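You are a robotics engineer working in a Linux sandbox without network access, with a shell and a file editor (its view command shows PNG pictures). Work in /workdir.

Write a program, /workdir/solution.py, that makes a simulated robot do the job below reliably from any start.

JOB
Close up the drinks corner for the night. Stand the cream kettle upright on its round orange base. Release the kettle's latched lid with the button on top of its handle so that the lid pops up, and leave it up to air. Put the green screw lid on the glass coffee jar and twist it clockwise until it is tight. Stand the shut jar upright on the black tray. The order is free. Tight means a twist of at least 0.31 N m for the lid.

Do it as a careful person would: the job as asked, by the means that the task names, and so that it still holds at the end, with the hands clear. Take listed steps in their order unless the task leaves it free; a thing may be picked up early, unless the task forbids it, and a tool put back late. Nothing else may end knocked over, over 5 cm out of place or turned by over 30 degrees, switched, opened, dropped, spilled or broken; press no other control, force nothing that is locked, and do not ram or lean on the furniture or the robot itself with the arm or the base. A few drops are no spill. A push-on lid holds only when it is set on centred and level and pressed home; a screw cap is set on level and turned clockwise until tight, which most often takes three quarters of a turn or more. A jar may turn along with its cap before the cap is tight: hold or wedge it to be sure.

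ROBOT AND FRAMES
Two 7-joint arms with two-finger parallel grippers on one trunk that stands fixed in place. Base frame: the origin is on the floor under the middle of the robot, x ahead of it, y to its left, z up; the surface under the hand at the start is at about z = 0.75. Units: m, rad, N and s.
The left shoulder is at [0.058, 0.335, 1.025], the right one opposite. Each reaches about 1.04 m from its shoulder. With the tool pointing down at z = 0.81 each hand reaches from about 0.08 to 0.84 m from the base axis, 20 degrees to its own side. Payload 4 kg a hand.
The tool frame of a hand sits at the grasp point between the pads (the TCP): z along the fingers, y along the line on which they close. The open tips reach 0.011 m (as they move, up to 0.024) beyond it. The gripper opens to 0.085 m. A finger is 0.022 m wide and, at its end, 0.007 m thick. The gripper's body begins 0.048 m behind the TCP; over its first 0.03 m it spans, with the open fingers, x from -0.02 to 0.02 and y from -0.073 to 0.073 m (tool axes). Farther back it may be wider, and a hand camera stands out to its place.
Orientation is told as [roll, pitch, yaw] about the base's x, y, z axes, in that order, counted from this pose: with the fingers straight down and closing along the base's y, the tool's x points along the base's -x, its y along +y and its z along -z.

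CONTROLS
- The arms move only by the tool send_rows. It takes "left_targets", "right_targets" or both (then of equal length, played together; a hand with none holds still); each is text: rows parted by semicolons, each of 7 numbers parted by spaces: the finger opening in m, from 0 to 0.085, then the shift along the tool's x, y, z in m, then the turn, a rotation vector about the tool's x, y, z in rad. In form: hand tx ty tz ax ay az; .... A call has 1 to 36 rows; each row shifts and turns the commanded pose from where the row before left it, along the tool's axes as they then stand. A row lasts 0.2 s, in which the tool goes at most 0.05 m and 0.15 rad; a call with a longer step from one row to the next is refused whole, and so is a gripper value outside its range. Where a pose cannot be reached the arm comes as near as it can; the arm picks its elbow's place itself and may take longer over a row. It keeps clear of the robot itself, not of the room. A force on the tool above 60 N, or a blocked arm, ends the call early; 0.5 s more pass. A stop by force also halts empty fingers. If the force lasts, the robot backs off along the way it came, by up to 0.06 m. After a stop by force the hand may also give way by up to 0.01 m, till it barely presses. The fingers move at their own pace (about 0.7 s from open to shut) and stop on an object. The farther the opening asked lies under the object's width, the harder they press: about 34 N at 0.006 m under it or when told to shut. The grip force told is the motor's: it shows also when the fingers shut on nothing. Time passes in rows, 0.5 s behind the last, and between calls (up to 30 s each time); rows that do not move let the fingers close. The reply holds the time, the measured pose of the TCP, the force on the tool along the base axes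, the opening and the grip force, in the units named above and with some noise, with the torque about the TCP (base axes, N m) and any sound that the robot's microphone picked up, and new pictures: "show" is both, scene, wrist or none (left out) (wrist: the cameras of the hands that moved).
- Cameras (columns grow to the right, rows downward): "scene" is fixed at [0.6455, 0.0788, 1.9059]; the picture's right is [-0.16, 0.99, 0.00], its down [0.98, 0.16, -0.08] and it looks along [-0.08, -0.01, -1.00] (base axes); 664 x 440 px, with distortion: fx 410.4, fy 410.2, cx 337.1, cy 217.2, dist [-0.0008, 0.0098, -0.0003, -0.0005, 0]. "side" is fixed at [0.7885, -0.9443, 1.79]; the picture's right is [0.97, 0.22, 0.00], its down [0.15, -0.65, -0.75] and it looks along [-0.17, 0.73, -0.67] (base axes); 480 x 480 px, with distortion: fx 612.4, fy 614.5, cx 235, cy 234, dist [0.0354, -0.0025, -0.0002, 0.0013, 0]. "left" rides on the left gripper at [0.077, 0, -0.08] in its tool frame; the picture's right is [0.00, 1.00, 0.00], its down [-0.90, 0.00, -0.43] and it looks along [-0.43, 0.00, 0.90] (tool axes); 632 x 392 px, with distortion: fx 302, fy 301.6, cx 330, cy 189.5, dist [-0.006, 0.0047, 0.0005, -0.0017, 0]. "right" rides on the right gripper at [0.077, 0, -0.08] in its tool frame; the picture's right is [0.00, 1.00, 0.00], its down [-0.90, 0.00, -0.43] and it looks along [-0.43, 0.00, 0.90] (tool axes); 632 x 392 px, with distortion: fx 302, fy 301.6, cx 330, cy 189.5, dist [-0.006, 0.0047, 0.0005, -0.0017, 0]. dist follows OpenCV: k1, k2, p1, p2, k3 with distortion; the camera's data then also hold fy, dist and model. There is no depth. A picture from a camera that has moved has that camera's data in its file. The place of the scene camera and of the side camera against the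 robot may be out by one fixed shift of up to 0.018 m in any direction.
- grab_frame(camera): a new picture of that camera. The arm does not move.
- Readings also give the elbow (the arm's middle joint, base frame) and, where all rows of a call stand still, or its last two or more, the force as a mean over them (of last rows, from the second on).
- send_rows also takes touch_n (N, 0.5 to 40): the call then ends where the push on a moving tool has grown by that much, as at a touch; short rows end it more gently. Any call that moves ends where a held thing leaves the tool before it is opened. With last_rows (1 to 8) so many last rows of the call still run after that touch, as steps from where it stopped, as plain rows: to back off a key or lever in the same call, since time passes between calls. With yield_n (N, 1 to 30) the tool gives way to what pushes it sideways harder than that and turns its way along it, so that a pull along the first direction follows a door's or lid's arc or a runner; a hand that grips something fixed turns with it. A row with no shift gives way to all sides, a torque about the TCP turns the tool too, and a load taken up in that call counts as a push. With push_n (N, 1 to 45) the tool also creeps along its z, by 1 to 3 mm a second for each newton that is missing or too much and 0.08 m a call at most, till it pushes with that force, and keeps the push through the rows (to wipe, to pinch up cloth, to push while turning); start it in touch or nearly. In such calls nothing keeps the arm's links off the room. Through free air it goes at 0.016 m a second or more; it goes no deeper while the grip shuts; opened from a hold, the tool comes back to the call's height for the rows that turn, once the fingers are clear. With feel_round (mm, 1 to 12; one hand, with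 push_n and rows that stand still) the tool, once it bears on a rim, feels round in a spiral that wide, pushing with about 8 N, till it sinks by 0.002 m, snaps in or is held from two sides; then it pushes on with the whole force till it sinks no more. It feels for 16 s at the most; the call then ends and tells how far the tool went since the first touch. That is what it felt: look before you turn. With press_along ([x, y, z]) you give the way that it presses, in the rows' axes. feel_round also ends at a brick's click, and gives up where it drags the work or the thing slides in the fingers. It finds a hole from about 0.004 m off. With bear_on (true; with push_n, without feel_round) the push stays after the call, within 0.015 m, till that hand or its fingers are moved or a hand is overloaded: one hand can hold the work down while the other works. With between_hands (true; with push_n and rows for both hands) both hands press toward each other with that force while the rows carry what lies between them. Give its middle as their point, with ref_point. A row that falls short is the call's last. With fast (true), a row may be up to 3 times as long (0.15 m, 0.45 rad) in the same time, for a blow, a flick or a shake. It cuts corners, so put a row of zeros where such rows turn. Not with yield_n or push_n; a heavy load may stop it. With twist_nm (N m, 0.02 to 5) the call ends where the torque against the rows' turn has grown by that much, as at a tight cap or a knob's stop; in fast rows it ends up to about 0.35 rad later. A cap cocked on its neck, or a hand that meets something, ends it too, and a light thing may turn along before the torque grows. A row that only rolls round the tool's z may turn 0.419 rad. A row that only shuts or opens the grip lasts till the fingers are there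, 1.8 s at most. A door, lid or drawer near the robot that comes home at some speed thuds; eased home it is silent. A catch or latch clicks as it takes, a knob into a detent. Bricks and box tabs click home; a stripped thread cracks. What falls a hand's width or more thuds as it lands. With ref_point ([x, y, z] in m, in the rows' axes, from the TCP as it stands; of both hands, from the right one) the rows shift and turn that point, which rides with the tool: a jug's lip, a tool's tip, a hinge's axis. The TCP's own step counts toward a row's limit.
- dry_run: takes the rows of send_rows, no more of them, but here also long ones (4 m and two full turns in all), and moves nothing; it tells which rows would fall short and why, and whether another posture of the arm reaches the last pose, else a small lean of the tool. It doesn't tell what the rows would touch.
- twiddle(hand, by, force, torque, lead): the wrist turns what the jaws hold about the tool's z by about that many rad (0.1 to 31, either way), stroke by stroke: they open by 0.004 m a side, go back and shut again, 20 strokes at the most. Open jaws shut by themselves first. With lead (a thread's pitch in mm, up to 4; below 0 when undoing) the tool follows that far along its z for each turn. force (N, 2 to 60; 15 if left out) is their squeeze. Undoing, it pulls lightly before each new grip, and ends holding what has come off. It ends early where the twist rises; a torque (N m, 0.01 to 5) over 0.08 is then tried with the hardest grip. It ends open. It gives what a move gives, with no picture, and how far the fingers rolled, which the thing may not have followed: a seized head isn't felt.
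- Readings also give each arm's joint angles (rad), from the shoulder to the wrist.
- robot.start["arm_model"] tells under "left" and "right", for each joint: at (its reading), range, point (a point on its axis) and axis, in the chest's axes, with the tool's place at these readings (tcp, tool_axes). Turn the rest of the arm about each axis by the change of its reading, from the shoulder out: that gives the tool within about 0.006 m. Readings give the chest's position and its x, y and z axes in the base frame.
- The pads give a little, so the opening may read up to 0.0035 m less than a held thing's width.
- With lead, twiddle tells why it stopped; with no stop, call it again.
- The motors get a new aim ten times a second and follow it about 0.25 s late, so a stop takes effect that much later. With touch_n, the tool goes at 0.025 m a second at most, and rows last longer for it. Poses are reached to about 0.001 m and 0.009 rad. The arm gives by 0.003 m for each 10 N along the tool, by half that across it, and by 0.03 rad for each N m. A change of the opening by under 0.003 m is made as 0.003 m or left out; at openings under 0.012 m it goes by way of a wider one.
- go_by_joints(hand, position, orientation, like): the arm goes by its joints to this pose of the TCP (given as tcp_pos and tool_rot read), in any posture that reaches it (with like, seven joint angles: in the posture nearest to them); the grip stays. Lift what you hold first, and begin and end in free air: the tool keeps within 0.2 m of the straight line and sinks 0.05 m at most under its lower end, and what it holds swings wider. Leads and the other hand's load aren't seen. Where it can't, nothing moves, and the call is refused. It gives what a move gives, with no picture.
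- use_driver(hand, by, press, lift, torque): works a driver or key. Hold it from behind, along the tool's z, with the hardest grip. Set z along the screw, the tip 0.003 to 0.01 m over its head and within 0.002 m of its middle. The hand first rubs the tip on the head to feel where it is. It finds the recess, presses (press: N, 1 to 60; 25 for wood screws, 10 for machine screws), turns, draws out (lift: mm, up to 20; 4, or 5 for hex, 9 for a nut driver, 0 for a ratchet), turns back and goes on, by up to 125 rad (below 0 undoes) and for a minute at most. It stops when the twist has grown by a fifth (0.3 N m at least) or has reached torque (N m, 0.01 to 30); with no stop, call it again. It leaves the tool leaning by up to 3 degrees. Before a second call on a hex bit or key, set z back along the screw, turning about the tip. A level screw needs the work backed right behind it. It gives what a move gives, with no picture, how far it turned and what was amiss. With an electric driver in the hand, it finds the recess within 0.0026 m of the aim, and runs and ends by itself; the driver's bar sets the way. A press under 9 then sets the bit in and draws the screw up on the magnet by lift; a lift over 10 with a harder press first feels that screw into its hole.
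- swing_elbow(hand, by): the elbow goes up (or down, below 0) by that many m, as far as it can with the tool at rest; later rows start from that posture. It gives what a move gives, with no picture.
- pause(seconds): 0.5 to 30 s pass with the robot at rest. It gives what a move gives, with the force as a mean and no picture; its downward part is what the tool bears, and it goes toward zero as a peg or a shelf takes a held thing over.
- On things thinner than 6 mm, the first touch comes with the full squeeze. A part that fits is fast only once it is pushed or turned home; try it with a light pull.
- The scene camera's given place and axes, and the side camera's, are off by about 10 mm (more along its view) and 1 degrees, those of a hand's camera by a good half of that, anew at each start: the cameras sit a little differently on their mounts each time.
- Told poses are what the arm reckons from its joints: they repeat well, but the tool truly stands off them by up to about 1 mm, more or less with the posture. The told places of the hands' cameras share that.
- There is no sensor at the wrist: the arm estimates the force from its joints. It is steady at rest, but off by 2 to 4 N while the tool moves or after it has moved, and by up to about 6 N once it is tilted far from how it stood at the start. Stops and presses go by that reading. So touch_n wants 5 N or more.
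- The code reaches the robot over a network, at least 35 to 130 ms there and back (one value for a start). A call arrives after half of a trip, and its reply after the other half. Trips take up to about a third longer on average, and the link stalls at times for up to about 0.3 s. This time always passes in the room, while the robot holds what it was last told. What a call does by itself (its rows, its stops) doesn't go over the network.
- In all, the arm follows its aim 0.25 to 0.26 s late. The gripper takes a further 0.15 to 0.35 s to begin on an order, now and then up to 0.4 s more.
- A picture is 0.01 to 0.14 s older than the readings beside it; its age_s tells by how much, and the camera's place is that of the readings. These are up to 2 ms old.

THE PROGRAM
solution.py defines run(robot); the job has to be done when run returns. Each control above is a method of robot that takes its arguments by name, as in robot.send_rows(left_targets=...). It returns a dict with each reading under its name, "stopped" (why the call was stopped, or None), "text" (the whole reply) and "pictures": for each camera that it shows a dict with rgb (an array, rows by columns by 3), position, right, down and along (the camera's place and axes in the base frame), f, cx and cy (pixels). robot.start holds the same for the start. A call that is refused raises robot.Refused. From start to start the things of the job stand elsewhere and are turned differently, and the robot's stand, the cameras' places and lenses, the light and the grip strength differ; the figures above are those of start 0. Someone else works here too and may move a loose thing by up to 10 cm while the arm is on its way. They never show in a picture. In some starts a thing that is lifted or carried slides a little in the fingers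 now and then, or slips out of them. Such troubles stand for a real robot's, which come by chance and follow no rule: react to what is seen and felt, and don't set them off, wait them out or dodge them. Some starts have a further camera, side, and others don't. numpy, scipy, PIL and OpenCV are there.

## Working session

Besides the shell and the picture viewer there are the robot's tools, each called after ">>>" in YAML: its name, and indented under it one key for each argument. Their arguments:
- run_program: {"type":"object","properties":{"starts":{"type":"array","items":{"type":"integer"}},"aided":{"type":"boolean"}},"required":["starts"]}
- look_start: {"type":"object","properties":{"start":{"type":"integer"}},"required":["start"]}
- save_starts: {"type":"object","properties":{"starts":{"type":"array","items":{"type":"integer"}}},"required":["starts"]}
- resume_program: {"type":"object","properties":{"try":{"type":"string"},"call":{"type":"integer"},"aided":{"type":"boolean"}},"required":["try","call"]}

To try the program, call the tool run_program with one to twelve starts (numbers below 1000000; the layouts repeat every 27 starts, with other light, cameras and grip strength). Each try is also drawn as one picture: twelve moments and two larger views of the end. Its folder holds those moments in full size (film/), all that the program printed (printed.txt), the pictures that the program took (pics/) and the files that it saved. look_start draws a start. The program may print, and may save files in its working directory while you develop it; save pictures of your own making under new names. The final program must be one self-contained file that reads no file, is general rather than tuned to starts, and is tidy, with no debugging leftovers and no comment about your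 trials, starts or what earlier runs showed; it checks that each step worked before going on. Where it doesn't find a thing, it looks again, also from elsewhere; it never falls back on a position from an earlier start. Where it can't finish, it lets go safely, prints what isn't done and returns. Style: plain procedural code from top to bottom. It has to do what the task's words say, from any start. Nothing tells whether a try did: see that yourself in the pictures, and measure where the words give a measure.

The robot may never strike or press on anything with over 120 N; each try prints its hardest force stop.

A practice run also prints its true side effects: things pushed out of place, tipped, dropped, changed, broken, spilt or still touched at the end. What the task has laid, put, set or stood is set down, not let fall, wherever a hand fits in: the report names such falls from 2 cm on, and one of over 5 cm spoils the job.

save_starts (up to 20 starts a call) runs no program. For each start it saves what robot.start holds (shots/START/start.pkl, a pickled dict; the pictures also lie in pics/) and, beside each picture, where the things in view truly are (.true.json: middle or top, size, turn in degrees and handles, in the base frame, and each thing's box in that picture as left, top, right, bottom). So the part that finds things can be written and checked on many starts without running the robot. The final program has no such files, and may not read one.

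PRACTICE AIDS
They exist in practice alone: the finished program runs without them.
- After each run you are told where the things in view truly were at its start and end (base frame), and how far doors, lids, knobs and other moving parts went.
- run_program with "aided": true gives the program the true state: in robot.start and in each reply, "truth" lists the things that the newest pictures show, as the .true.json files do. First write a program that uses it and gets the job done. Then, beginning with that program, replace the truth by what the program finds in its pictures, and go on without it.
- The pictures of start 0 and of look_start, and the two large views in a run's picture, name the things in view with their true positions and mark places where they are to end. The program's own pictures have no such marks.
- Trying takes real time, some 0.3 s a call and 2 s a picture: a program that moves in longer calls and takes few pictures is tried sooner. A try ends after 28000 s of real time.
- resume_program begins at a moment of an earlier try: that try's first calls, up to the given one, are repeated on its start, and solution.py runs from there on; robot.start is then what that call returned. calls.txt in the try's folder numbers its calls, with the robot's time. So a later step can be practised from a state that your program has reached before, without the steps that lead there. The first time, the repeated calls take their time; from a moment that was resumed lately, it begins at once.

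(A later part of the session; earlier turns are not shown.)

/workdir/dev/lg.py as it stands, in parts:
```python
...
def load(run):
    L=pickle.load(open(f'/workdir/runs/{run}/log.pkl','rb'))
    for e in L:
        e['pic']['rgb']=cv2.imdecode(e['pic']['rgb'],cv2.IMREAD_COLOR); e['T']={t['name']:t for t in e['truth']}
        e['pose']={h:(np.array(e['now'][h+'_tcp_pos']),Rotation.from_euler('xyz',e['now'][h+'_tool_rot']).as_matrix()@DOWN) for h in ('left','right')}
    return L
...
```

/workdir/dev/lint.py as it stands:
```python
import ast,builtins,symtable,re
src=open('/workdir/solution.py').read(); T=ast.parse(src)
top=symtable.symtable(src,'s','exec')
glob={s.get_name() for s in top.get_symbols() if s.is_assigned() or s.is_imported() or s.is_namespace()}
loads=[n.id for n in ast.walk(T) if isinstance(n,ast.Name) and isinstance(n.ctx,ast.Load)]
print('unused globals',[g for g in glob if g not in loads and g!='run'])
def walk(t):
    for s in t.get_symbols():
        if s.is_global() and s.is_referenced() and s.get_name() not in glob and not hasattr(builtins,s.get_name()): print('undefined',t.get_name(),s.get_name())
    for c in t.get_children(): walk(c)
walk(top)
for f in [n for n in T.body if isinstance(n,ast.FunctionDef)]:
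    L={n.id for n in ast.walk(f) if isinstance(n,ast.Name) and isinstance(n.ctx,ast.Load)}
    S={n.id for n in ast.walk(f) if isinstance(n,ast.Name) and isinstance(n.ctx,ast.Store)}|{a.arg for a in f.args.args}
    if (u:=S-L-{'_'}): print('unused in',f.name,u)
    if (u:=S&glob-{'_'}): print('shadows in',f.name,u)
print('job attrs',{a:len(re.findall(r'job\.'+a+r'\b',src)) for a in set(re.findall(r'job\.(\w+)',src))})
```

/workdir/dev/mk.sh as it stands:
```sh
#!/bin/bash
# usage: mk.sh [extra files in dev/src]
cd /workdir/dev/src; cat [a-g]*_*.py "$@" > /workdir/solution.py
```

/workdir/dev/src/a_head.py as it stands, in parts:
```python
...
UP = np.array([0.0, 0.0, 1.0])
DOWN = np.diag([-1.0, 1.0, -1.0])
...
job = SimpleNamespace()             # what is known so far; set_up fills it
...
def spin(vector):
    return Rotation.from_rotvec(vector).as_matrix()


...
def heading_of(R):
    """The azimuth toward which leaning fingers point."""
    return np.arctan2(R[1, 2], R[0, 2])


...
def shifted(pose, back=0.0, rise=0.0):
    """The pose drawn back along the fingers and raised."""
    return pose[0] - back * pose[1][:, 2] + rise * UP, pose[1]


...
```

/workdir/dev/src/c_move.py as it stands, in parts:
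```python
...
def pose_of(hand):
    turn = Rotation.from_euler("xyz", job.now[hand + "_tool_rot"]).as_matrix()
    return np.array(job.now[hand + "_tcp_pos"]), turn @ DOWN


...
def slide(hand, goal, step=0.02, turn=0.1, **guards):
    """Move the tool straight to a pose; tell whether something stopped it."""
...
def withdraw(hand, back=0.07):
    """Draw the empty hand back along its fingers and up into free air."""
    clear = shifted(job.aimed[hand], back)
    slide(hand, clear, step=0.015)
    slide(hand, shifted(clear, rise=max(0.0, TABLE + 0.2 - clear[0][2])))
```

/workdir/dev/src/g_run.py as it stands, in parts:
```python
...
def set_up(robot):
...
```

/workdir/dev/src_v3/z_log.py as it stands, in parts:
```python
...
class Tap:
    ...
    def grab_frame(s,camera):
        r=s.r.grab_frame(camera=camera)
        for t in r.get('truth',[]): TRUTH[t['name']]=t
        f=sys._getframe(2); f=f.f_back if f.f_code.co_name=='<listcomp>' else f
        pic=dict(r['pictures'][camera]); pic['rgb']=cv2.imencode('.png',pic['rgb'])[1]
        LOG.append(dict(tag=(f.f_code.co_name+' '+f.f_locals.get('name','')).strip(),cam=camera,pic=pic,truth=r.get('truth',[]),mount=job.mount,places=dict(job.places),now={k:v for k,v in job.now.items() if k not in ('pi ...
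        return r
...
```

```bash
cd /workdir && python3 - <<'EOF'
import pickle,numpy as np
R=pickle.load(open('runs/050_start1098/refs.pkl','rb'))
for e,k,ql,qr in R: print(e[:110].replace('\n',' '),k['hand'],np.round(k['position'],2),np.round(k['like'],2),'from',np.round(ql if k['hand']=='left' else qr,2))
EOF
cat > dev/src/z_exp.py <<'EOF'

def run(robot):
    start = dict(robot.start)
    import pickle
    s0 = pickle.load(open('/workdir/shots/0/start.pkl','rb'))
    for k in ('arm_model','chest axes','chest position'):
        start.setdefault(k, s0[k])
    class R0:
        def __getattr__(s,n): return start if n=='start' else getattr(robot,n)
    set_up(R0())
    job.opening["left"] = 0.0455
    first = Rotation.from_euler("xyz", [0.96,0.86,-0.56]).as_matrix() @ DOWN
    def tr(tag):
        r = robot.grab_frame(camera="left")
        print(tag, [(t["centre"], t.get("yaw")) for t in r.get("truth", []) if t["name"] in ("electric kettle",)], job.now["left_grip_width"], job.now["left_grasp_force"], job.now["left_wrist_force"])
    tr('begin')
    p, R = shifted(pose_of("left"), rise=-0.011)
    slide("left", (p, spin((heading_of(R) - heading_of(first)) * UP) @ first), step=0.005, turn=0.04)
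    tr('rolled')
    slide("left", shifted(job.aimed["left"], 0.07), step=0.015)
    tr('back')
    withdraw("left", 0.0)
    tr('up')
EOF
dev/mk.sh z_exp.py
```

```text
it found no way there; nothing moved left [ 0.4  -0.08  1.15] [ 0.4   0.42 -0.8   1.15  0.35  1.41 -0.18] from [ 0.26  0.25 -0.83  1.38  0.22  1.36 -1.42]
it found no way there; nothing moved left [ 0.36 -0.04  1.15] [ 0.29  0.29 -0.82  1.32  0.26  1.37 -1.11] from [ 0.26  0.25 -0.83  1.38  0.22  1.36 -1.42]
it found no way there; nothing moved left [ 0.37 -0.05  1.15] [ 0.33  0.33 -0.81  1.26  0.29  1.39 -0.8 ] from [ 0.26  0.29 -0.87  1.33  0.27  1.38 -1.19]
it found no way there; nothing moved left [ 0.38 -0.07  1.15] [ 0.37  0.38 -0.81  1.21  0.32  1.4  -0.49] from [ 0.26  0.29 -0.87  1.33  0.27  1.38 -1.19]
it found no way there; nothing moved left [ 0.4  -0.08  1.15] [ 0.32  0.47 -0.99  1.15  0.46  1.44 -0.25] from [ 0.26  0.29 -0.87  1.33  0.27  1.38 -1.19]
it found no way there; nothing moved left [ 0.37 -0.05  1.15] [ 0.28  0.35 -0.91  1.27  0.34  1.4  -0.88] from [ 0.26  0.29 -0.87  1.33  0.27  1.38 -1.19]
it found no way there; nothing moved left [ 0.38 -0.07  1.15] [ 0.3   0.41 -0.95  1.21  0.4   1.42 -0.57] from [ 0.27  0.29 -0.86  1.33  0.27  1.38 -1.23]
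it found no way there; nothing moved left [ 0.4  -0.08  1.15] [ 0.32  0.47 -0.99  1.15  0.46  1.44 -0.25] from [ 0.27  0.3  -0.87  1.33  0.27  1.38 -1.19]
it found no way there; nothing moved left [ 0.4  -0.08  1.15] [ 0.53  0.37 -0.56  1.15  0.22  1.39 -0.09] from [ 0.27  0.3  -0.87  1.33  0.27  1.38 -1.19]
it found no way there; nothing moved left [ 0.37 -0.05  1.15] [ 0.33  0.31 -0.79  1.28  0.26  1.38 -0.92] from [ 0.27  0.3  -0.87  1.33  0.27  1.38 -1.19]
it found no way there; nothing moved left [ 0.38 -0.06  1.15] [ 0.4   0.33 -0.72  1.24  0.25  1.38 -0.64] from [ 0.32  0.23 -0.78  1.38  0.2   1.36 -1.61]
it found no way there; nothing moved left [ 0.4  -0.08  1.15] [ 0.27  0.53 -1.16  1.14  0.58  1.48 -0.33] from [ 0.32  0.23 -0.78  1.38  0.2   1.36 -1.61]
it found no way there; nothing moved left [ 0.36 -0.06  1.15] [ 0.29  0.38 -0.97  1.26  0.39  1.42 -0.97] from [ 0.3   0.3  -0.88  1.32  0.3   1.39 -1.29]
it found no way there; nothing moved left [ 0.38 -0.07  1.15] [ 0.28  0.45 -1.06  1.2   0.48  1.45 -0.65] from [ 0.3   0.31 -0.89  1.31  0.3   1.4  -1.23]
it found no way there; nothing moved left [ 0.4  -0.08  1.15] [ 0.27  0.53 -1.16  1.14  0.58  1.48 -0.33] from [ 0.3   0.31 -0.89  1.31  0.3   1.4  -1.23]
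it found no way there; nothing moved left [ 0.4  -0.08  1.15] [ 0.23  0.58 -1.3   1.14  0.68  1.53 -0.39] from [ 0.3   0.31 -0.89  1.31  0.3   1.4  -1.23]
it found no way there; nothing moved left [ 0.36 -0.06  1.14] [ 0.28  0.4  -1.03  1.26  0.43  1.44 -0.95] from [ 0.3   0.31 -0.89  1.31  0.3   1.4  -1.23]
it found no way there; nothing moved left [ 0.38 -0.07  1.15] [ 0.26  0.49 -1.16  1.2   0.56  1.48 -0.67] from [ 0.36  0.28 -0.82  1.33  0.26  1.4  -1.55]
it found no way there; nothing moved left [ 0.4  -0.08  1.15] [ 0.69  0.34 -0.29  1.16  0.1   1.37 -0.01] from [ 0.36  0.28 -0.82  1.33  0.26  1.4  -1.55]
it found no way there; nothing moved left [ 0.36 -0.06  1.14] [ 0.49  0.31 -0.61  1.26  0.19  1.39 -0.93] from [ 0.41  0.3  -0.74  1.3   0.23  1.39 -1.25]
it found no way there; nothing moved left [ 0.37 -0.07  1.15] [ 0.56  0.32 -0.51  1.23  0.16  1.38 -0.63] from [ 0.42  0.3  -0.74  1.3   0.24  1.39 -1.22]
it found no way there; nothing moved left [ 0.38 -0.08  1.15] [ 0.62  0.33 -0.4   1.2   0.13  1.38 -0.32] from [ 0.42  0.3  -0.74  1.3   0.24  1.39 -1.22]
```

>>> resume_program:
  try: "045_start1104"
  call: 212
  aided: true

```text
start 1104: the program ran to its end; ended at 424 s after 8 calls; force stops 0; side effects: none; picture: runs/051_start1104/film.png
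truly, at the start (base frame, m): electric kettle middle [0.651, 0.139, 0.824], turned -86.0 degrees; kettle base top [0.975, 0.221, 0.766], turned 32.0 degrees; kettle lid middle [0.65, 0.156, 0.896], turned to 0.0 degrees (shut 0.0, open 80.0); coffee jar middle [0.434, 0.097, 0.804], turned -141.0 degrees; tea tray top [0.483, -0.165, 0.755], turned -71.0 degrees; desk light switch rocker middle [0.18, 0.484, 1.143], turned to 7.0 degrees (shut -7.0, open 7.0); lid middle [0.47, 0.2, 0.763], turned -90.0 degrees; kettle lid button middle [0.656, 0.084, 0.898], slid to -0.0 (shut 0.0, open 0.003); mobile phone middle [0.663, 0.329, 0.755], turned -84.0 degrees; leather tray middle [0.483, -0.165, 0.761], turned -71.0 degrees
truly, at the end (base frame, m): electric kettle middle [0.631, 0.167, 0.824], turned 177.0 degrees; kettle base top [0.942, 0.226, 0.766], turned 31.0 degrees; kettle lid middle [0.648, 0.166, 0.896], turned to 0.0 degrees (shut 0.0, open 80.0); coffee jar middle [0.484, -0.166, 0.809], turned -142.0 degrees; tea tray top [0.483, -0.165, 0.755], turned -71.0 degrees; kettle lid button middle [0.575, 0.17, 0.898], slid to -0.0 (shut 0.0, open 0.003); kettle switch middle [0.569, 0.17, 0.765], turned to 0.0 degrees (shut 0.0, open 14.0); lid middle [0.484, -0.166, 0.853], turned 58.0 degrees; mobile phone middle [0.663, 0.329, 0.755], turned -84.0 degrees; stoneware cup middle [0.819, 0.025, 0.785], turned 44.0 degrees; leather tray middle [0.483, -0.165, 0.761], turned -71.0 degrees; stoneware cup middle [0.818, -0.063, 0.785], turned 111.0 degrees; teaspoon middle [0.632, -0.678, 0.757], turned -2.0 degrees; cleaning cloth middle [0.745, -0.511, 0.755], its own corners [[0.597, -0.462, 0.751], [0.733, -0.645, 0.751], [0.876, -0.57, 0.754], [0.744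, -0.392, 0.773]], 66% lying open; tea bag middle [0.597, -0.76, 0.76]; stoneware cup middle [0.927, 0.029, 0.785], turned -90.0 degrees
truly, parts that move: kettle lid turns from 0 (shut) to 80 (open) degrees: 0 at the start, 0 to 0 on the way, 0 at the end; desk light switch rocker turns from -7 (shut) to 7 (open) degrees: 7 at the start, 7 to 7 on the way, 7 at the end; kettle lid button slides from 0 (shut) to 3 (open) mm: -0 at the start, -0 to -0 on the way, -0 at the end; kettle switch turns from 0 (shut) to 14 (open) degrees: 0 at the start, 0 to 0 on the way, 0 at the end; earbud case lid turns from 0 (shut) to 100 (open) degrees: -0 at the start, -0 to -0 on the way, -0 at the end
begin [([0.629, 0.167, 0.825], 177.0)] 0.0468 16.4 [0.2, -1.0, 2.9]
rolled [([0.631, 0.167, 0.824], 177.0)] 0.0455 0.1 [1.4, -2.5, 2.7]
back [([0.631, 0.167, 0.824], 177.0)] 0.0455 0.0 [1.7, -2.8, 1.3]
up [([0.631, 0.167, 0.824], 177.0)] 0.0455 0.1 [2.0, -1.9, 2.2]
```

```bash
cd /workdir && dev/mk.sh && python3 dev/lint.py | grep -v shadows | head -3; grep -n -i "start\b\|trial\|debug\|TODO\|open(\|pickle\|truth" solution.py | cut -c1-150; cp solution.py dev/final_a.py; md5sum solution.py
```

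```text
unused globals []
job attrs {'aimed': 27, 'opening': 5, 'view': 6, 'base_home': 6, 'capped': 6, 'places': 31, 'holds': 23, 'popped': 3, 'arms': 9, 'surveys': 3, 'robot': 8, 'now': 22, 'mount': 6, 'table_level': 4, 'random': 3}
121:def model_arm(start, hand):
122:    told, chest, origin = start["arm_model"][hand], np.array(start["chest axes"]).T, start["chest position"]
861:def set_lid_on(start):
864:        return pose_of("left")[0][2] - sunk("left") < start[0][2] + 0.009
870:        on = start[0] + offset - slid * (np.abs(slid) > 0.002), start[1]
1263:    job.robot, job.now, job.random = robot, robot.start, np.random.default_rng(0)
1264:    job.arms = {hand: model_arm(robot.start, hand) for hand in OTHER}
ef03bc2732bfb7c55328f4681c81fb5d  solution.py
```

>>> run_program:
  starts: [2041,2044,2045,2048,2050,2027,2049,2051,2029,2031,2042,2033]

```text
start 2041: the program ran to its end; ended at 709 s after 478 calls; force stops 0; side effects: none; picture: runs/052_start2041/film.png
truly, at the start (base frame, m): electric kettle middle [0.664, 0.163, 0.824], turned 101.0 degrees; kettle base top [0.919, 0.24, 0.766], turned -169.0 degrees; kettle lid middle [0.667, 0.147, 0.896], turned to 0.0 degrees (shut 0.0, open 80.0); coffee jar middle [0.333, 0.231, 0.804], turned -1.0 degrees; tea tray top [0.555, -0.128, 0.755], turned 176.0 degrees; leather tray middle [0.555, -0.128, 0.761], turned 176.0 degrees; kettle lid button middle [0.653, 0.218, 0.898], slid to -0.0 (shut 0.0, open 0.003)
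truly, at the end (base frame, m): electric kettle middle [0.91, 0.249, 0.84], turned 128.0 degrees; kettle base top [0.92, 0.238, 0.766], turned -169.0 degrees; kettle lid middle [0.89, 0.275, 0.973], turned to 80.0 degrees (shut 0.0, open 80.0); coffee jar middle [0.557, -0.129, 0.809], turned -6.0 degrees; tea tray top [0.555, -0.128, 0.755], turned 176.0 degrees; teaspoon middle [0.632, -0.678, 0.757], turned -2.0 degrees; cleaning cloth middle [0.745, -0.511, 0.755], its own corners [[0.597, -0.462, 0.751], [0.733, -0.645, 0.751], [0.876, -0.57, 0.754], [0.744, -0.392, 0.773]], 66% lying open; tea bag middle [0.597, -0.76, 0.76]; kettle lid button middle [0.875, 0.293, 0.914], slid to -0.0 (shut 0.0, open 0.003); lid middle [0.557, -0.129, 0.853], turned 114.0 degrees; bamboo dish middle [0.66, -0.758, 0.757], turned -89.0 degrees; mobile phone middle [0.663, 0.329, 0.755], turned -84.0 degrees
truly, parts that move: kettle lid turns from 0 (shut) to 80 (open) degrees: 0 at the start, 0 to 80 on the way, 80 at the end; kettle lid button slides from 0 (shut) to 3 (open) mm: -0 at the start, -0 to 2.9 on the way, -0 at the end; kettle switch turns from 0 (shut) to 14 (open) degrees: -0 at the start, -0 to -0 on the way, 0 at the end; earbud case lid turns from 0 (shut) to 100 (open) degrees: -0 at the start, -0 to -0 on the way, -0 at the end; top desk drawer slides from 0 (shut) to 360 (open) mm: 0 at the start, 0 to 0 on the way, 0 at the end
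The lid is screwed on with 0.77 N m.
Setback: the right arm did not get where it was sent.
Setback: the left arm did not get where it was sent.
Setback: the left arm did not get where it was sent.
Done: screwing the lid tight on the jar.
Done: standing the shut jar on the tray.
Done: standing the kettle on its base.
Done: popping the kettle's lid.

start 2044: the program ran to its end; ended at 367 s after 211 calls; force stops 0; side effects: none; picture: runs/052_start2044/film.png
truly, at the start (base frame, m): electric kettle middle [0.679, 0.151, 0.824], turned -97.0 degrees; kettle base top [0.912, 0.405, 0.766], turned -90.0 degrees; kettle lid middle [0.681, 0.168, 0.896], turned to 0.0 degrees (shut 0.0, open 80.0); coffee jar middle [0.547, 0.108, 0.804], turned 106.0 degrees; tea tray top [0.512, -0.196, 0.755], turned 97.0 degrees; desk light switch rocker middle [0.18, 0.484, 1.143], turned to 7.0 degrees (shut -7.0, open 7.0); lid middle [0.47, 0.2, 0.763], turned -90.0 degrees; leather tray middle [0.512, -0.196, 0.761], turned 97.0 degrees; kettle lid button middle [0.672, 0.096, 0.898], slid to -0.0 (shut 0.0, open 0.003)
truly, at the end (base frame, m): electric kettle middle [0.916, 0.389, 0.84], turned -85.0 degrees; kettle base top [0.912, 0.405, 0.766], turned -90.0 degrees; kettle lid middle [0.918, 0.357, 0.973], turned to 80.0 degrees (shut 0.0, open 80.0); coffee jar middle [0.513, -0.199, 0.809], turned 105.0 degrees; tea tray top [0.512, -0.196, 0.755], turned 97.0 degrees; lid middle [0.513, -0.199, 0.853], turned 27.0 degrees; teaspoon middle [0.632, -0.678, 0.757], turned -2.0 degrees; cleaning cloth middle [0.745, -0.511, 0.755], its own corners [[0.597, -0.462, 0.751], [0.733, -0.645, 0.751], [0.876, -0.57, 0.754], [0.744, -0.392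, 0.773]], 66% lying open; tea bag middle [0.597, -0.76, 0.76]; tea bag middle [0.66, -0.758, 0.76]; bamboo dish middle [0.66, -0.758, 0.757], turned -89.0 degrees; mobile phone middle [0.663, 0.329, 0.755], turned -84.0 degrees
truly, parts that move: kettle lid turns from 0 (shut) to 80 (open) degrees: 0 at the start, 0 to 80 on the way, 80 at the end; desk light switch rocker turns from -7 (shut) to 7 (open) degrees: 7 at the start, 7 to 7 on the way, 7 at the end; kettle lid button slides from 0 (shut) to 3 (open) mm: -0 at the start, -0 to 3 on the way, -0 at the end; kettle switch turns from 0 (shut) to 14 (open) degrees: -0 at the start, -0 to -0 on the way, 0 at the end; earbud case lid turns from 0 (shut) to 100 (open) degrees: -0 at the start, -0 to -0 on the way, -0 at the end
The lid is screwed on with 0.81 N m.
Done: screwing the lid tight on the jar.
Done: standing the shut jar on the tray.
Done: standing the kettle on its base.
Done: popping the kettle's lid.

start 2045: the program ran to its end; ended at 431 s after 264 calls; force stops 0; side effects: none; picture: runs/052_start2045/film.png
truly, at the start (base frame, m): electric kettle middle [0.865, 0.197, 0.824], turned -177.0 degrees; kettle base top [0.912, 0.405, 0.766], turned -90.0 degrees; kettle lid middle [0.881, 0.198, 0.896], turned to 0.0 degrees (shut 0.0, open 80.0); coffee jar middle [0.336, 0.034, 0.804], turned -44.0 degrees; tea tray top [0.454, -0.204, 0.755], turned 24.0 degrees; lid middle [0.47, 0.2, 0.763], turned -90.0 degrees; mobile phone middle [0.663, 0.329, 0.755], turned -84.0 degrees; leather tray middle [0.454, -0.204, 0.761], turned 24.0 degrees; kettle lid button middle [0.809, 0.194, 0.898], slid to -0.0 (shut 0.0, open 0.003)
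truly, at the end (base frame, m): electric kettle middle [0.9, 0.416, 0.84], turned 148.0 degrees; kettle base top [0.912, 0.405, 0.766], turned -90.0 degrees; kettle lid middle [0.872, 0.433, 0.973], turned to 80.0 degrees (shut 0.0, open 80.0); coffee jar middle [0.457, -0.206, 0.809], turned -50.0 degrees; tea tray top [0.454, -0.204, 0.755], turned 24.0 degrees; lid middle [0.457, -0.206, 0.853], turned 67.0 degrees; teaspoon middle [0.632, -0.678, 0.757], turned -2.0 degrees; cleaning cloth middle [0.745, -0.511, 0.755], its own corners [[0.597, -0.462, 0.751], [0.733, -0.645, 0.751], [0.876, -0.57, 0.754], [0.744, -0.392, 0.773]], 66% lying open; tea bag middle [0.597, -0.76, 0.76]; bamboo dish middle [0.66, -0.758, 0.757], turned -89.0 degrees; mobile phone middle [0.663, 0.329, 0.755], turned -84.0 degrees
truly, parts that move: kettle lid turns from 0 (shut) to 80 (open) degrees: 0 at the start, 0 to 80 on the way, 80 at the end; kettle lid button slides from 0 (shut) to 3 (open) mm: -0 at the start, -0 to 0.5 on the way, -0 at the end; kettle switch turns from 0 (shut) to 14 (open) degrees: -0 at the start, -0 to -0 on the way, 0 at the end; earbud case lid turns from 0 (shut) to 100 (open) degrees: -0 at the start, -0 to -0 on the way, -0 at the end; top desk drawer slides from 0 (shut) to 360 (open) mm: 0 at the start, 0 to 0 on the way, 0 at the end; middle desk drawer slides from 0 (shut) to 360 (open) mm: 0 at the start, 0 to 0 on the way, 0 at the end
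The lid is screwed on with 0.65 N m.
Done: screwing the lid tight on the jar.
Done: standing the shut jar on the tray.
Done: standing the kettle on its base.
Done: popping the kettle's lid.

start 2048: the program ran to its end; ended at 411 s after 220 calls; force stops 0; side effects: none; picture: runs/052_start2048/film.png
truly, at the start (base frame, m): electric kettle middle [0.699, 0.178, 0.824], turned 176.0 degrees; kettle base top [0.862, 0.405, 0.766], turned -90.0 degrees; kettle lid middle [0.715, 0.177, 0.896], turned to 0.0 degrees (shut 0.0, open 80.0); coffee jar middle [0.557, 0.065, 0.804], turned 87.0 degrees; tea tray top [0.347, -0.145, 0.755], turned -83.0 degrees; kettle lid button middle [0.643, 0.182, 0.898], slid to -0.0 (shut 0.0, open 0.003); desk light switch rocker middle [0.13, 0.484, 1.143], turned to 7.0 degrees (shut -7.0, open 7.0); lid middle [0.42, 0.2, 0.763], turned -90.0 degrees; leather tray middle [0.347, -0.145, 0.761], turned -83.0 degrees; mobile phone middle [0.613, 0.329, 0.755], turned -84.0 degrees; kettle switch middle [0.637, 0.182, 0.765], turned to -0.0 degrees (shut 0.0, open 14.0)
truly, at the end (base frame, m): electric kettle middle [0.85, 0.412, 0.84], turned 156.0 degrees; kettle base top [0.862, 0.405, 0.766], turned -90.0 degrees; kettle lid middle [0.82, 0.426, 0.973], turned to 80.0 degrees (shut 0.0, open 80.0); coffee jar middle [0.346, -0.148, 0.809], turned 117.0 degrees; tea tray top [0.347, -0.145, 0.755], turned -83.0 degrees; teaspoon middle [0.582, -0.678, 0.757], turned -2.0 degrees; cleaning cloth middle [0.695, -0.511, 0.755], its own corners [[0.547, -0.462, 0.751], [0.683, -0.645, 0.751], [0.826, -0.57, 0.754], [0.694, -0.392, 0.773]], 66% lying open; tea bag middle [0.547, -0.76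, 0.76]; tea bag middle [0.61, -0.758, 0.76]; bamboo dish middle [0.61, -0.758, 0.757], turned -89.0 degrees; mobile phone middle [0.613, 0.329, 0.755], turned -84.0 degrees; kettle lid button middle [0.799, 0.436, 0.914], slid to -0.0 (shut 0.0, open 0.003)
truly, parts that move: kettle lid turns from 0 (shut) to 80 (open) degrees: 0 at the start, 0 to 80 on the way, 80 at the end; kettle lid button slides from 0 (shut) to 3 (open) mm: -0 at the start, -0 to 3 on the way, -0 at the end; desk light switch rocker turns from -7 (shut) to 7 (open) degrees: 7 at the start, 7 to 7 on the way, 7 at the end; kettle switch turns from 0 (shut) to 14 (open) degrees: -0 at the start, -0 to -0 on the way, 0 at the end; earbud case lid turns from 0 (shut) to 100 (open) degrees: -0 at the start, -0 to -0 on the way, -0 at the end; top desk drawer slides from 0 (shut) to 360 (open) mm: 0 at the start, 0 to 0 on the way, 0 at the end; middle desk drawer slides from 0 (shut) to 360 (open) mm: 0 at the start, 0 to 0 on the way, 0 at the end
The lid is screwed on with 0.84 N m.
Done: screwing the lid tight on the jar.
Done: standing the shut jar on the tray.
Done: standing the kettle on its base.
Done: popping the kettle's lid.

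start 2050: the program ran to its end; ended at 336 s after 188 calls; force stops 0; side effects: none; picture: runs/052_start2050/film.png
truly, at the start (base frame, m): electric kettle middle [0.74, 0.173, 0.824], turned -90.0 degrees; kettle base top [0.907, 0.256, 0.766], turned 82.0 degrees; kettle lid middle [0.74, 0.19, 0.896], turned to 0.0 degrees (shut 0.0, open 80.0); coffee jar middle [0.621, 0.183, 0.804], turned 26.0 degrees; tea tray top [0.52, -0.095, 0.755], turned 80.0 degrees; desk light switch rocker middle [0.23, 0.534, 1.143], turned to 7.0 degrees (shut -7.0, open 7.0); lid middle [0.52, 0.25, 0.763], turned -90.0 degrees; leather tray middle [0.52, -0.095, 0.761], turned 80.0 degrees; kettle lid button middle [0.74, 0.117, 0.898], slid to -0.0 (shut 0.0, open 0.003)
truly, at the end (base frame, m): electric kettle middle [0.74, 0.173, 0.824], turned -90.0 degrees; kettle base top [0.907, 0.256, 0.766], turned 82.0 degrees; kettle lid middle [0.74, 0.141, 0.957], turned to 80.0 degrees (shut 0.0, open 80.0); coffee jar middle [0.621, 0.183, 0.804], turned 26.0 degrees; tea tray top [0.52, -0.095, 0.755], turned 80.0 degrees; kettle lid button middle [0.74, 0.117, 0.898], slid to -0.0 (shut 0.0, open 0.003); lid middle [0.52, 0.25, 0.763], turned -90.0 degrees; teaspoon middle [0.682, -0.628, 0.757], turned -2.0 degrees; tea bag middle [0.647, -0.71, 0.76]; bamboo dish middle [0.71, -0.708, 0.757], turned -89.0 degrees; kettle switch middle [0.74, 0.111, 0.765], turned to 0.0 degrees (shut 0.0, open 14.0); cleaning cloth middle [0.795, -0.461, 0.755], its own corners [[0.647, -0.412, 0.751], [0.783, -0.595, 0.751], [0.926, -0.52, 0.754], [0.794, -0.342, 0.773]], 66% lying open
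truly, parts that move: kettle lid turns from 0 (shut) to 80 (open) degrees: 0 at the start, 0 to 80 on the way, 80 at the end; desk light switch rocker turns from -7 (shut) to 7 (open) degrees: 7 at the start, 7 to 7 on the way, 7 at the end; kettle lid button slides from 0 (shut) to 3 (open) mm: -0 at the start, -0 to 1 on the way, -0 at the end; kettle switch turns from 0 (shut) to 14 (open) degrees: -0 at the start, -0 to -0 on the way, 0 at the end; earbud case lid turns from 0 (shut) to 100 (open) degrees: -0 at the start, -0 to -0 on the way, -0 at the end
Setback: the jar stands where the hands can't work on it.
Setback: the jar stands where the hands can't work on it.
Setback: the jar stands where the hands can't work on it.
Setback: the jar stands where the hands can't work on it.
Setback: the jar stands where the hands can't work on it.
Setback: the jar stands where the hands can't work on it.
Setback: the jar stands where the hands can't work on it.
Setback: the jar stands where the hands can't work on it.
Setback: the kettle stands where it can't be taken.
Setback: the kettle stands where it can't be taken.
Setback: the kettle stands where it can't be taken.
Setback: the kettle stands where it can't be taken.
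Setback: the kettle stands where it can't be taken.
Setback: the kettle stands where it can't be taken.
Setback: the kettle stands where it can't be taken.
Setback: the kettle stands where it can't be taken.
Not done: screwing the lid tight on the jar.
Not done: standing the shut jar on the tray.
Not done: standing the kettle on its base.
Done: popping the kettle's lid.

start 2027: the program ran to its end; ended at 382 s after 213 calls; force stops 0; side effects: none; picture: runs/052_start2027/film.png
truly, at the start (base frame, m): electric kettle middle [0.755, 0.231, 0.824], turned 158.0 degrees; kettle base top [0.967, 0.241, 0.766], turned 126.0 degrees; kettle lid middle [0.77, 0.225, 0.896], turned to 0.0 degrees (shut 0.0, open 80.0); coffee jar middle [0.521, 0.105, 0.804], turned 112.0 degrees; tea tray top [0.53, -0.129, 0.755], turned -93.0 degrees; leather tray middle [0.53, -0.129, 0.761], turned -93.0 degrees; lid middle [0.47, 0.25, 0.763], turned -90.0 degrees; kettle lid button middle [0.703, 0.252, 0.898], slid to -0.0 (shut 0.0, open 0.003)
truly, at the end (base frame, m): electric kettle middle [0.931, 0.257, 0.84], turned 128.0 degrees; kettle base top [0.942, 0.243, 0.766], turned 126.0 degrees; kettle lid middle [0.911, 0.283, 0.973], turned to 80.0 degrees (shut 0.0, open 80.0); coffee jar middle [0.528, -0.135, 0.809], turned 106.0 degrees; tea tray top [0.53, -0.129, 0.755], turned -93.0 degrees; teaspoon middle [0.632, -0.628, 0.757], turned -2.0 degrees; tea bag middle [0.597, -0.71, 0.76]; bamboo dish middle [0.66, -0.708, 0.757], turned -89.0 degrees; cleaning cloth middle [0.745, -0.461, 0.755], its own corners [[0.597, -0.412, 0.751], [0.733, -0.595, 0.751], [0.876, -0.52, 0.754], [0.744, -0.342, 0.773]], 66% lying open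; lid middle [0.528, -0.135, 0.854], turned 40.0 degrees; kettle lid button middle [0.896, 0.301, 0.914], slid to -0.0 (shut 0.0, open 0.003)
truly, parts that move: kettle lid turns from 0 (shut) to 80 (open) degrees: 0 at the start, 0 to 80 on the way, 80 at the end; kettle lid button slides from 0 (shut) to 3 (open) mm: -0 at the start, -0 to 0.5 on the way, -0 at the end; kettle switch turns from 0 (shut) to 14 (open) degrees: -0 at the start, -0 to -0 on the way, 0 at the end; earbud case lid turns from 0 (shut) to 100 (open) degrees: -0 at the start, -0 to -0 on the way, -0 at the end
The lid is screwed on with 0.51 N m.
Done: screwing the lid tight on the jar.
Done: standing the shut jar on the tray.
Done: standing the kettle on its base.
Done: popping the kettle's lid.

start 2049: the program ran to its end; ended at 569 s after 345 calls; force stops 0; side effects: none; picture: runs/052_start2049/film.png
truly, at the start (base frame, m): electric kettle middle [0.651, 0.139, 0.824], turned -86.0 degrees; kettle base top [0.975, 0.221, 0.766], turned 32.0 degrees; kettle lid middle [0.65, 0.156, 0.896], turned to 0.0 degrees (shut 0.0, open 80.0); coffee jar middle [0.434, 0.097, 0.804], turned -141.0 degrees; tea tray top [0.483, -0.165, 0.755], turned -71.0 degrees; kettle lid button middle [0.656, 0.084, 0.898], slid to -0.0 (shut 0.0, open 0.003); leather tray middle [0.483, -0.165, 0.761], turned -71.0 degrees; kettle switch middle [0.656, 0.078, 0.765], turned to -0.0 degrees (shut 0.0, open 14.0); lid middle [0.47, 0.2, 0.763], turned -90.0 degrees
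truly, at the end (base frame, m): electric kettle middle [0.937, 0.24, 0.84], turned 119.0 degrees; kettle base top [0.943, 0.225, 0.766], turned 32.0 degrees; kettle lid middle [0.921, 0.269, 0.973], turned to 80.0 degrees (shut 0.0, open 80.0); coffee jar middle [0.484, -0.167, 0.809], turned -141.0 degrees; tea tray top [0.483, -0.165, 0.755], turned -71.0 degrees; teaspoon middle [0.632, -0.678, 0.757], turned -2.0 degrees; cleaning cloth middle [0.745, -0.511, 0.755], its own corners [[0.597, -0.462, 0.751], [0.733, -0.645, 0.751], [0.876, -0.57, 0.754], [0.744, -0.392, 0.773]], 66% lying open; lid middle [0.484, -0.167, 0.853], turned 58.0 degrees; tea bag middle [0.597, -0.76, 0.76]; bamboo dish middle [0.66, -0.758, 0.757], turned -89.0 degrees; mobile phone middle [0.663, 0.329, 0.755], turned -84.0 degrees; kettle lid button middle [0.909, 0.289, 0.914], slid to -0.0 (shut 0.0, open 0.003)
truly, parts that move: kettle lid turns from 0 (shut) to 80 (open) degrees: 0 at the start, 0 to 80 on the way, 80 at the end; kettle lid button slides from 0 (shut) to 3 (open) mm: -0 at the start, -0 to 0.5 on the way, -0 at the end; kettle switch turns from 0 (shut) to 14 (open) degrees: -0 at the start, -0 to -0 on the way, 0 at the end; earbud case lid turns from 0 (shut) to 100 (open) degrees: -0 at the start, -0 to -0 on the way, -0 at the end
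The lid is screwed on with 0.59 N m.
Done: screwing the lid tight on the jar.
Done: standing the shut jar on the tray.
Done: standing the kettle on its base.
Done: popping the kettle's lid.

start 2051: the program ran to its end; ended at 529 s after 291 calls; force stops 0; side effects: none; picture: runs/052_start2051/film.png
truly, at the start (base frame, m): electric kettle middle [0.652, 0.145, 0.824], turned 85.0 degrees; kettle base top [0.918, 0.216, 0.766], turned 50.0 degrees; kettle lid middle [0.651, 0.129, 0.896], turned to 0.0 degrees (shut 0.0, open 80.0); coffee jar middle [0.336, -0.01, 0.804], turned -163.0 degrees; tea tray top [0.471, -0.23, 0.755], turned 91.0 degrees; kettle lid button middle [0.657, 0.201, 0.898], slid to -0.0 (shut 0.0, open 0.003); lid middle [0.47, 0.2, 0.763], turned -90.0 degrees; desk light switch rocker middle [0.18, 0.484, 1.143], turned to 7.0 degrees (shut -7.0, open 7.0); leather tray middle [0.471, -0.23, 0.761], turned 91.0 degrees; kettle switch middle [0.658, 0.207, 0.765], turned to -0.0 degrees (shut 0.0, open 14.0); mobile phone middle [0.663, 0.329, 0.755], turned -84.0 degrees
truly, at the end (base frame, m): electric kettle middle [0.913, 0.233, 0.84], turned 111.0 degrees; kettle base top [0.917, 0.216, 0.766], turned 49.0 degrees; kettle lid middle [0.901, 0.263, 0.973], turned to 80.0 degrees (shut 0.0, open 80.0); coffee jar middle [0.471, -0.232, 0.809], turned -175.0 degrees; tea tray top [0.471, -0.23, 0.755], turned 91.0 degrees; lid middle [0.471, -0.232, 0.853], turned 60.0 degrees; teaspoon middle [0.632, -0.678, 0.757], turned -2.0 degrees; cleaning cloth middle [0.745, -0.511, 0.755], its own corners [[0.597, -0.462, 0.751], [0.733, -0.645, 0.751], [0.876, -0.57, 0.754], [0.744, -0.392, 0.773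]], 66% lying open; tea bag middle [0.597, -0.76, 0.76]; kettle lid button middle [0.892, 0.285, 0.914], slid to -0.0 (shut 0.0, open 0.003); leather tray middle [0.471, -0.23, 0.761], turned 91.0 degrees; bamboo dish middle [0.66, -0.758, 0.757], turned -89.0 degrees; mobile phone middle [0.663, 0.329, 0.755], turned -84.0 degrees
truly, parts that move: kettle lid turns from 0 (shut) to 80 (open) degrees: 0 at the start, 0 to 80 on the way, 80 at the end; kettle lid button slides from 0 (shut) to 3 (open) mm: -0 at the start, -0 to 3 on the way, -0 at the end; desk light switch rocker turns from -7 (shut) to 7 (open) degrees: 7 at the start, 7 to 7 on the way, 7 at the end; kettle switch turns from 0 (shut) to 14 (open) degrees: -0 at the start, -0 to -0 on the way, 0 at the end; earbud case lid turns from 0 (shut) to 100 (open) degrees: -0 at the start, -0 to -0 on the way, -0 at the end; top desk drawer slides from 0 (shut) to 360 (open) mm: 0 at the start, 0 to 0 on the way, 0 at the end; middle desk drawer slides from 0 (shut) to 360 (open) mm: 0 at the start, 0 to 0 on the way, 0 at the end
The lid is screwed on with 0.68 N m.
Setback: the right hand met something on its way.
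Done: screwing the lid tight on the jar.
Done: standing the shut jar on the tray.
Done: standing the kettle on its base.
Done: popping the kettle's lid.

start 2029: the program ran to its end; ended at 606 s after 375 calls; force stops 0; side effects: none; picture: runs/052_start2029/film.png
truly, at the start (base frame, m): electric kettle middle [0.639, 0.148, 0.824], turned 28.0 degrees; kettle base top [0.912, 0.405, 0.766], turned -90.0 degrees; kettle lid middle [0.624, 0.14, 0.896], turned to 0.0 degrees (shut 0.0, open 80.0); coffee jar middle [0.337, 0.051, 0.804], turned -63.0 degrees; tea tray top [0.502, -0.185, 0.755], turned -79.0 degrees; desk light switch rocker middle [0.18, 0.484, 1.143], turned to 7.0 degrees (shut -7.0, open 7.0); lid middle [0.47, 0.2, 0.763], turned -90.0 degrees; leather tray middle [0.502, -0.185, 0.761], turned -79.0 degrees; kettle lid button middle [0.688, 0.174, 0.898], slid to -0.0 (shut 0.0, open 0.003)
truly, at the end (base frame, m): electric kettle middle [0.913, 0.387, 0.84], turned -86.0 degrees; kettle base top [0.912, 0.405, 0.766], turned -90.0 degrees; kettle lid middle [0.915, 0.355, 0.973], turned to 80.0 degrees (shut 0.0, open 80.0); coffee jar middle [0.5, -0.187, 0.809], turned -68.0 degrees; tea tray top [0.502, -0.185, 0.755], turned -79.0 degrees; teaspoon middle [0.632, -0.678, 0.757], turned -2.0 degrees; lid middle [0.5, -0.187, 0.854], turned 70.0 degrees; cleaning cloth middle [0.745, -0.511, 0.755], its own corners [[0.597, -0.462, 0.751], [0.733, -0.645, 0.751], [0.876, -0.57, 0.754], [0.744, -0.392, 0.773]], 66% lying open; tea bag middle [0.597, -0.76, 0.76]; bamboo dish middle [0.66, -0.758, 0.757], turned -89.0 degrees; mobile phone middle [0.663, 0.329, 0.755], turned -84.0 degrees
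truly, parts that move: kettle lid turns from 0 (shut) to 80 (open) degrees: 0 at the start, 0 to 80 on the way, 80 at the end; desk light switch rocker turns from -7 (shut) to 7 (open) degrees: 7 at the start, 7 to 7 on the way, 7 at the end; kettle lid button slides from 0 (shut) to 3 (open) mm: -0 at the start, -0 to 3 on the way, -0 at the end; kettle switch turns from 0 (shut) to 14 (open) degrees: -0 at the start, -0 to -0 on the way, 0 at the end; earbud case lid turns from 0 (shut) to 100 (open) degrees: -0 at the start, -0 to -0 on the way, -0 at the end; top desk drawer slides from 0 (shut) to 360 (open) mm: 0 at the start, 0 to 0 on the way, 0 at the end; middle desk drawer slides from 0 (shut) to 360 (open) mm: 0 at the start, 0 to 0 on the way, 0 at the end
The lid is screwed on with 0.63 N m.
Setback: the kettle has slid down to the bend of its handle.
Done: screwing the lid tight on the jar.
Done: standing the shut jar on the tray.
Done: standing the kettle on its base.
Done: popping the kettle's lid.

start 2031: the program ran to its end; ended at 418 s after 257 calls; force stops 0; side effects: none; picture: runs/052_start2031/film.png
truly, at the start (base frame, m): electric kettle middle [0.704, 0.175, 0.824], turned -175.0 degrees; kettle base top [0.862, 0.405, 0.766], turned -90.0 degrees; kettle lid middle [0.72, 0.177, 0.896], turned to 0.0 degrees (shut 0.0, open 80.0); coffee jar middle [0.347, 0.238, 0.804], turned 87.0 degrees; tea tray top [0.504, -0.191, 0.755], turned -73.0 degrees; desk light switch rocker middle [0.13, 0.484, 1.143], turned to 7.0 degrees (shut -7.0, open 7.0); kettle lid button middle [0.648, 0.17, 0.898], slid to -0.0 (shut 0.0, open 0.003); lid middle [0.42, 0.2, 0.763], turned -90.0 degrees; leather tray middle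 [0.504, -0.191, 0.761], turned -73.0 degrees; mobile phone middle [0.613, 0.329, 0.755], turned -84.0 degrees; kettle switch middle [0.642, 0.17, 0.765], turned to -0.0 degrees (shut 0.0, open 14.0)
truly, at the end (base frame, m): electric kettle middle [0.847, 0.413, 0.84], turned 157.0 degrees; kettle base top [0.862, 0.405, 0.766], turned -90.0 degrees; kettle lid middle [0.817, 0.426, 0.973], turned to 80.0 degrees (shut 0.0, open 80.0); coffee jar middle [0.506, -0.194, 0.809], turned 115.0 degrees; tea tray top [0.504, -0.191, 0.755], turned -73.0 degrees; teaspoon middle [0.582, -0.678, 0.757], turned -2.0 degrees; cleaning cloth middle [0.695, -0.511, 0.755], its own corners [[0.547, -0.462, 0.751], [0.683, -0.645, 0.751], [0.826, -0.57, 0.754], [0.694, -0.392, 0.773]], 66% lying open; lid middle [0.506, -0.194, 0.853], turned 121.0 degrees; tea bag middle [0.547, -0.76, 0.76]; tea bag middle [0.61, -0.758, 0.76]; bamboo dish middle [0.61, -0.758, 0.757], turned -89.0 degrees; mobile phone middle [0.613, 0.329, 0.755], turned -84.0 degrees; kettle lid button middle [0.796, 0.435, 0.914], slid to -0.0 (shut 0.0, open 0.003)
truly, parts that move: kettle lid turns from 0 (shut) to 80 (open) degrees: 0 at the start, 0 to 80 on the way, 80 at the end; desk light switch rocker turns from -7 (shut) to 7 (open) degrees: 7 at the start, 7 to 7 on the way, 7 at the end; kettle lid button slides from 0 (shut) to 3 (open) mm: -0 at the start, -0 to 0.7 on the way, -0 at the end; kettle switch turns from 0 (shut) to 14 (open) degrees: -0 at the start, -0 to -0 on the way, 0 at the end; earbud case lid turns from 0 (shut) to 100 (open) degrees: -0 at the start, -0 to -0 on the way, -0 at the end
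The lid is screwed on with 0.76 N m.
Done: screwing the lid tight on the jar.
Done: standing the shut jar on the tray.
Done: standing the kettle on its base.
Done: popping the kettle's lid.

start 2042: the program ran to its end; ended at 539 s after 299 calls; force stops 0; side effects: none; picture: runs/052_start2042/film.png
truly, at the start (base frame, m): electric kettle middle [0.599, 0.168, 0.824], turned 80.0 degrees; kettle base top [0.844, 0.181, 0.766], turned -79.0 degrees; kettle lid middle [0.596, 0.152, 0.896], turned to 0.0 degrees (shut 0.0, open 80.0); coffee jar middle [0.292, 0.178, 0.804], turned 124.0 degrees; tea tray top [0.356, -0.292, 0.755], turned 96.0 degrees; kettle lid button middle [0.609, 0.223, 0.898], slid to -0.0 (shut 0.0, open 0.003); mobile phone middle [0.613, 0.329, 0.755], turned -84.0 degrees; kettle switch middle [0.61, 0.229, 0.765], turned to -0.0 degrees (shut 0.0, open 14.0); lid middle [0.42, 0.2, 0.763], turned -90.0 degrees; desk light switch rocker middle [0.13, 0.485, 1.143], turned to 7.0 degrees (shut -7.0, open 7.0); earbud case lid middle [0.732, 0.396, 0.77], turned to -0.0 degrees (shut 0.0, open 100.0); earbud case middle [0.732, 0.396, 0.757], turned -66.0 degrees; lipstick middle [0.775, 0.403, 0.755], turned -74.0 degrees; leather tray middle [0.356, -0.292, 0.761], turned 96.0 degrees; kettle cord middle [0.782, 0.341, 0.759]
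truly, at the end (base frame, m): electric kettle middle [0.842, 0.198, 0.84], turned 100.0 degrees; kettle base top [0.844, 0.181, 0.766], turned -80.0 degrees; kettle lid middle [0.837, 0.23, 0.973], turned to 80.0 degrees (shut 0.0, open 80.0); coffee jar middle [0.36, -0.294, 0.809], turned 129.0 degrees; tea tray top [0.356, -0.292, 0.755], turned 96.0 degrees; lid middle [0.36, -0.294, 0.854], turned 112.0 degrees; kettle lid button middle [0.832, 0.253, 0.914], slid to -0.0 (shut 0.0, open 0.003); teaspoon middle [0.582, -0.678, 0.757], turned -2.0 degrees; cleaning cloth middle [0.695, -0.511, 0.755], its own corners [[0.547, -0.462, 0.751], [0.683, -0.645, 0.751], [0.826, -0.57, 0.754], [0.694, -0.392, 0.773]], 66% lying open; tea bag middle [0.547, -0.76, 0.76]; tea bag middle [0.61, -0.758, 0.76]; bamboo dish middle [0.61, -0.758, 0.757], turned -89.0 degrees; leather tray middle [0.356, -0.292, 0.761], turned 96.0 degrees; mobile phone middle [0.613, 0.329, 0.755], turned -84.0 degrees
truly, parts that move: kettle lid turns from 0 (shut) to 80 (open) degrees: 0 at the start, 0 to 80 on the way, 80 at the end; kettle lid button slides from 0 (shut) to 3 (open) mm: -0 at the start, -0 to 3 on the way, -0 at the end; kettle switch turns from 0 (shut) to 14 (open) degrees: -0 at the start, -0 to -0 on the way, 0 at the end; desk light switch rocker turns from -7 (shut) to 7 (open) degrees: 7 at the start, 7 to 7 on the way, 7 at the end; earbud case lid turns from 0 (shut) to 100 (open) degrees: -0 at the start, -0 to -0 on the way, -0 at the end; top desk drawer slides from 0 (shut) to 360 (open) mm: 0 at the start, 0 to 0 on the way, 0 at the end; middle desk drawer slides from 0 (shut) to 360 (open) mm: 0 at the start, 0 to 0 on the way, 0 at the end
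The lid is screwed on with 0.61 N m.
Done: screwing the lid tight on the jar.
Done: standing the shut jar on the tray.
Done: standing the kettle on its base.
Done: popping the kettle's lid.

start 2033: the program ran to its end; ended at 385 s after 241 calls; force stops 0; side effects: none; picture: runs/052_start2033/film.png
truly, at the start (base frame, m): electric kettle middle [0.646, 0.144, 0.824], turned -26.0 degrees; kettle base top [0.912, 0.405, 0.766], turned -90.0 degrees; kettle lid middle [0.631, 0.151, 0.896], turned to 0.0 degrees (shut 0.0, open 80.0); coffee jar middle [0.514, 0.292, 0.804], turned -108.0 degrees; tea tray top [0.477, -0.117, 0.755], turned -9.0 degrees; desk light switch rocker middle [0.18, 0.485, 1.143], turned to 7.0 degrees (shut -7.0, open 7.0); leather tray middle [0.477, -0.117, 0.761], turned -9.0 degrees; kettle lid button middle [0.696, 0.119, 0.898], slid to -0.0 (shut 0.0, open 0.003); lid middle [0.47, 0.2, 0.763], turned -90.0 degrees
truly, at the end (base frame, m): electric kettle middle [0.915, 0.389, 0.84], turned -86.0 degrees; kettle base top [0.912, 0.405, 0.766], turned -90.0 degrees; kettle lid middle [0.917, 0.356, 0.973], turned to 80.0 degrees (shut 0.0, open 80.0); coffee jar middle [0.477, -0.117, 0.809], turned -80.0 degrees; tea tray top [0.477, -0.117, 0.755], turned -9.0 degrees; teaspoon middle [0.632, -0.678, 0.757], turned -2.0 degrees; cleaning cloth middle [0.745, -0.511, 0.755], its own corners [[0.597, -0.462, 0.751], [0.733, -0.645, 0.751], [0.876, -0.57, 0.754], [0.744, -0.392, 0.773]], 66% lying open; tea bag middle [0.597, -0.76, 0.76]; lid middle [0.477, -0.117, 0.853], turned 100.0 degrees; tea bag middle [0.66, -0.758, 0.76]; bamboo dish middle [0.66, -0.758, 0.757], turned -89.0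 degrees; mobile phone middle [0.663, 0.329, 0.755], turned -84.0 degrees
truly, parts that move: kettle lid turns from 0 (shut) to 80 (open) degrees: 0 at the start, 0 to 80 on the way, 80 at the end; desk light switch rocker turns from -7 (shut) to 7 (open) degrees: 7 at the start, 7 to 7 on the way, 7 at the end; kettle lid button slides from 0 (shut) to 3 (open) mm: -0 at the start, -0 to 3 on the way, -0 at the end; kettle switch turns from 0 (shut) to 14 (open) degrees: -0 at the start, -0 to -0 on the way, 0 at the end; earbud case lid turns from 0 (shut) to 100 (open) degrees: -0 at the start, -0 to -0 on the way, -0 at the end; top desk drawer slides from 0 (shut) to 360 (open) mm: 0 at the start, 0 to 0 on the way, 0 at the end; middle desk drawer slides from 0 (shut) to 360 (open) mm: 0 at the start, 0 to 0 on the way, 0 at the end
The lid is screwed on with 0.81 N m.
Done: screwing the lid tight on the jar.
Done: standing the shut jar on the tray.
Done: standing the kettle on its base.
Done: popping the kettle's lid.
```

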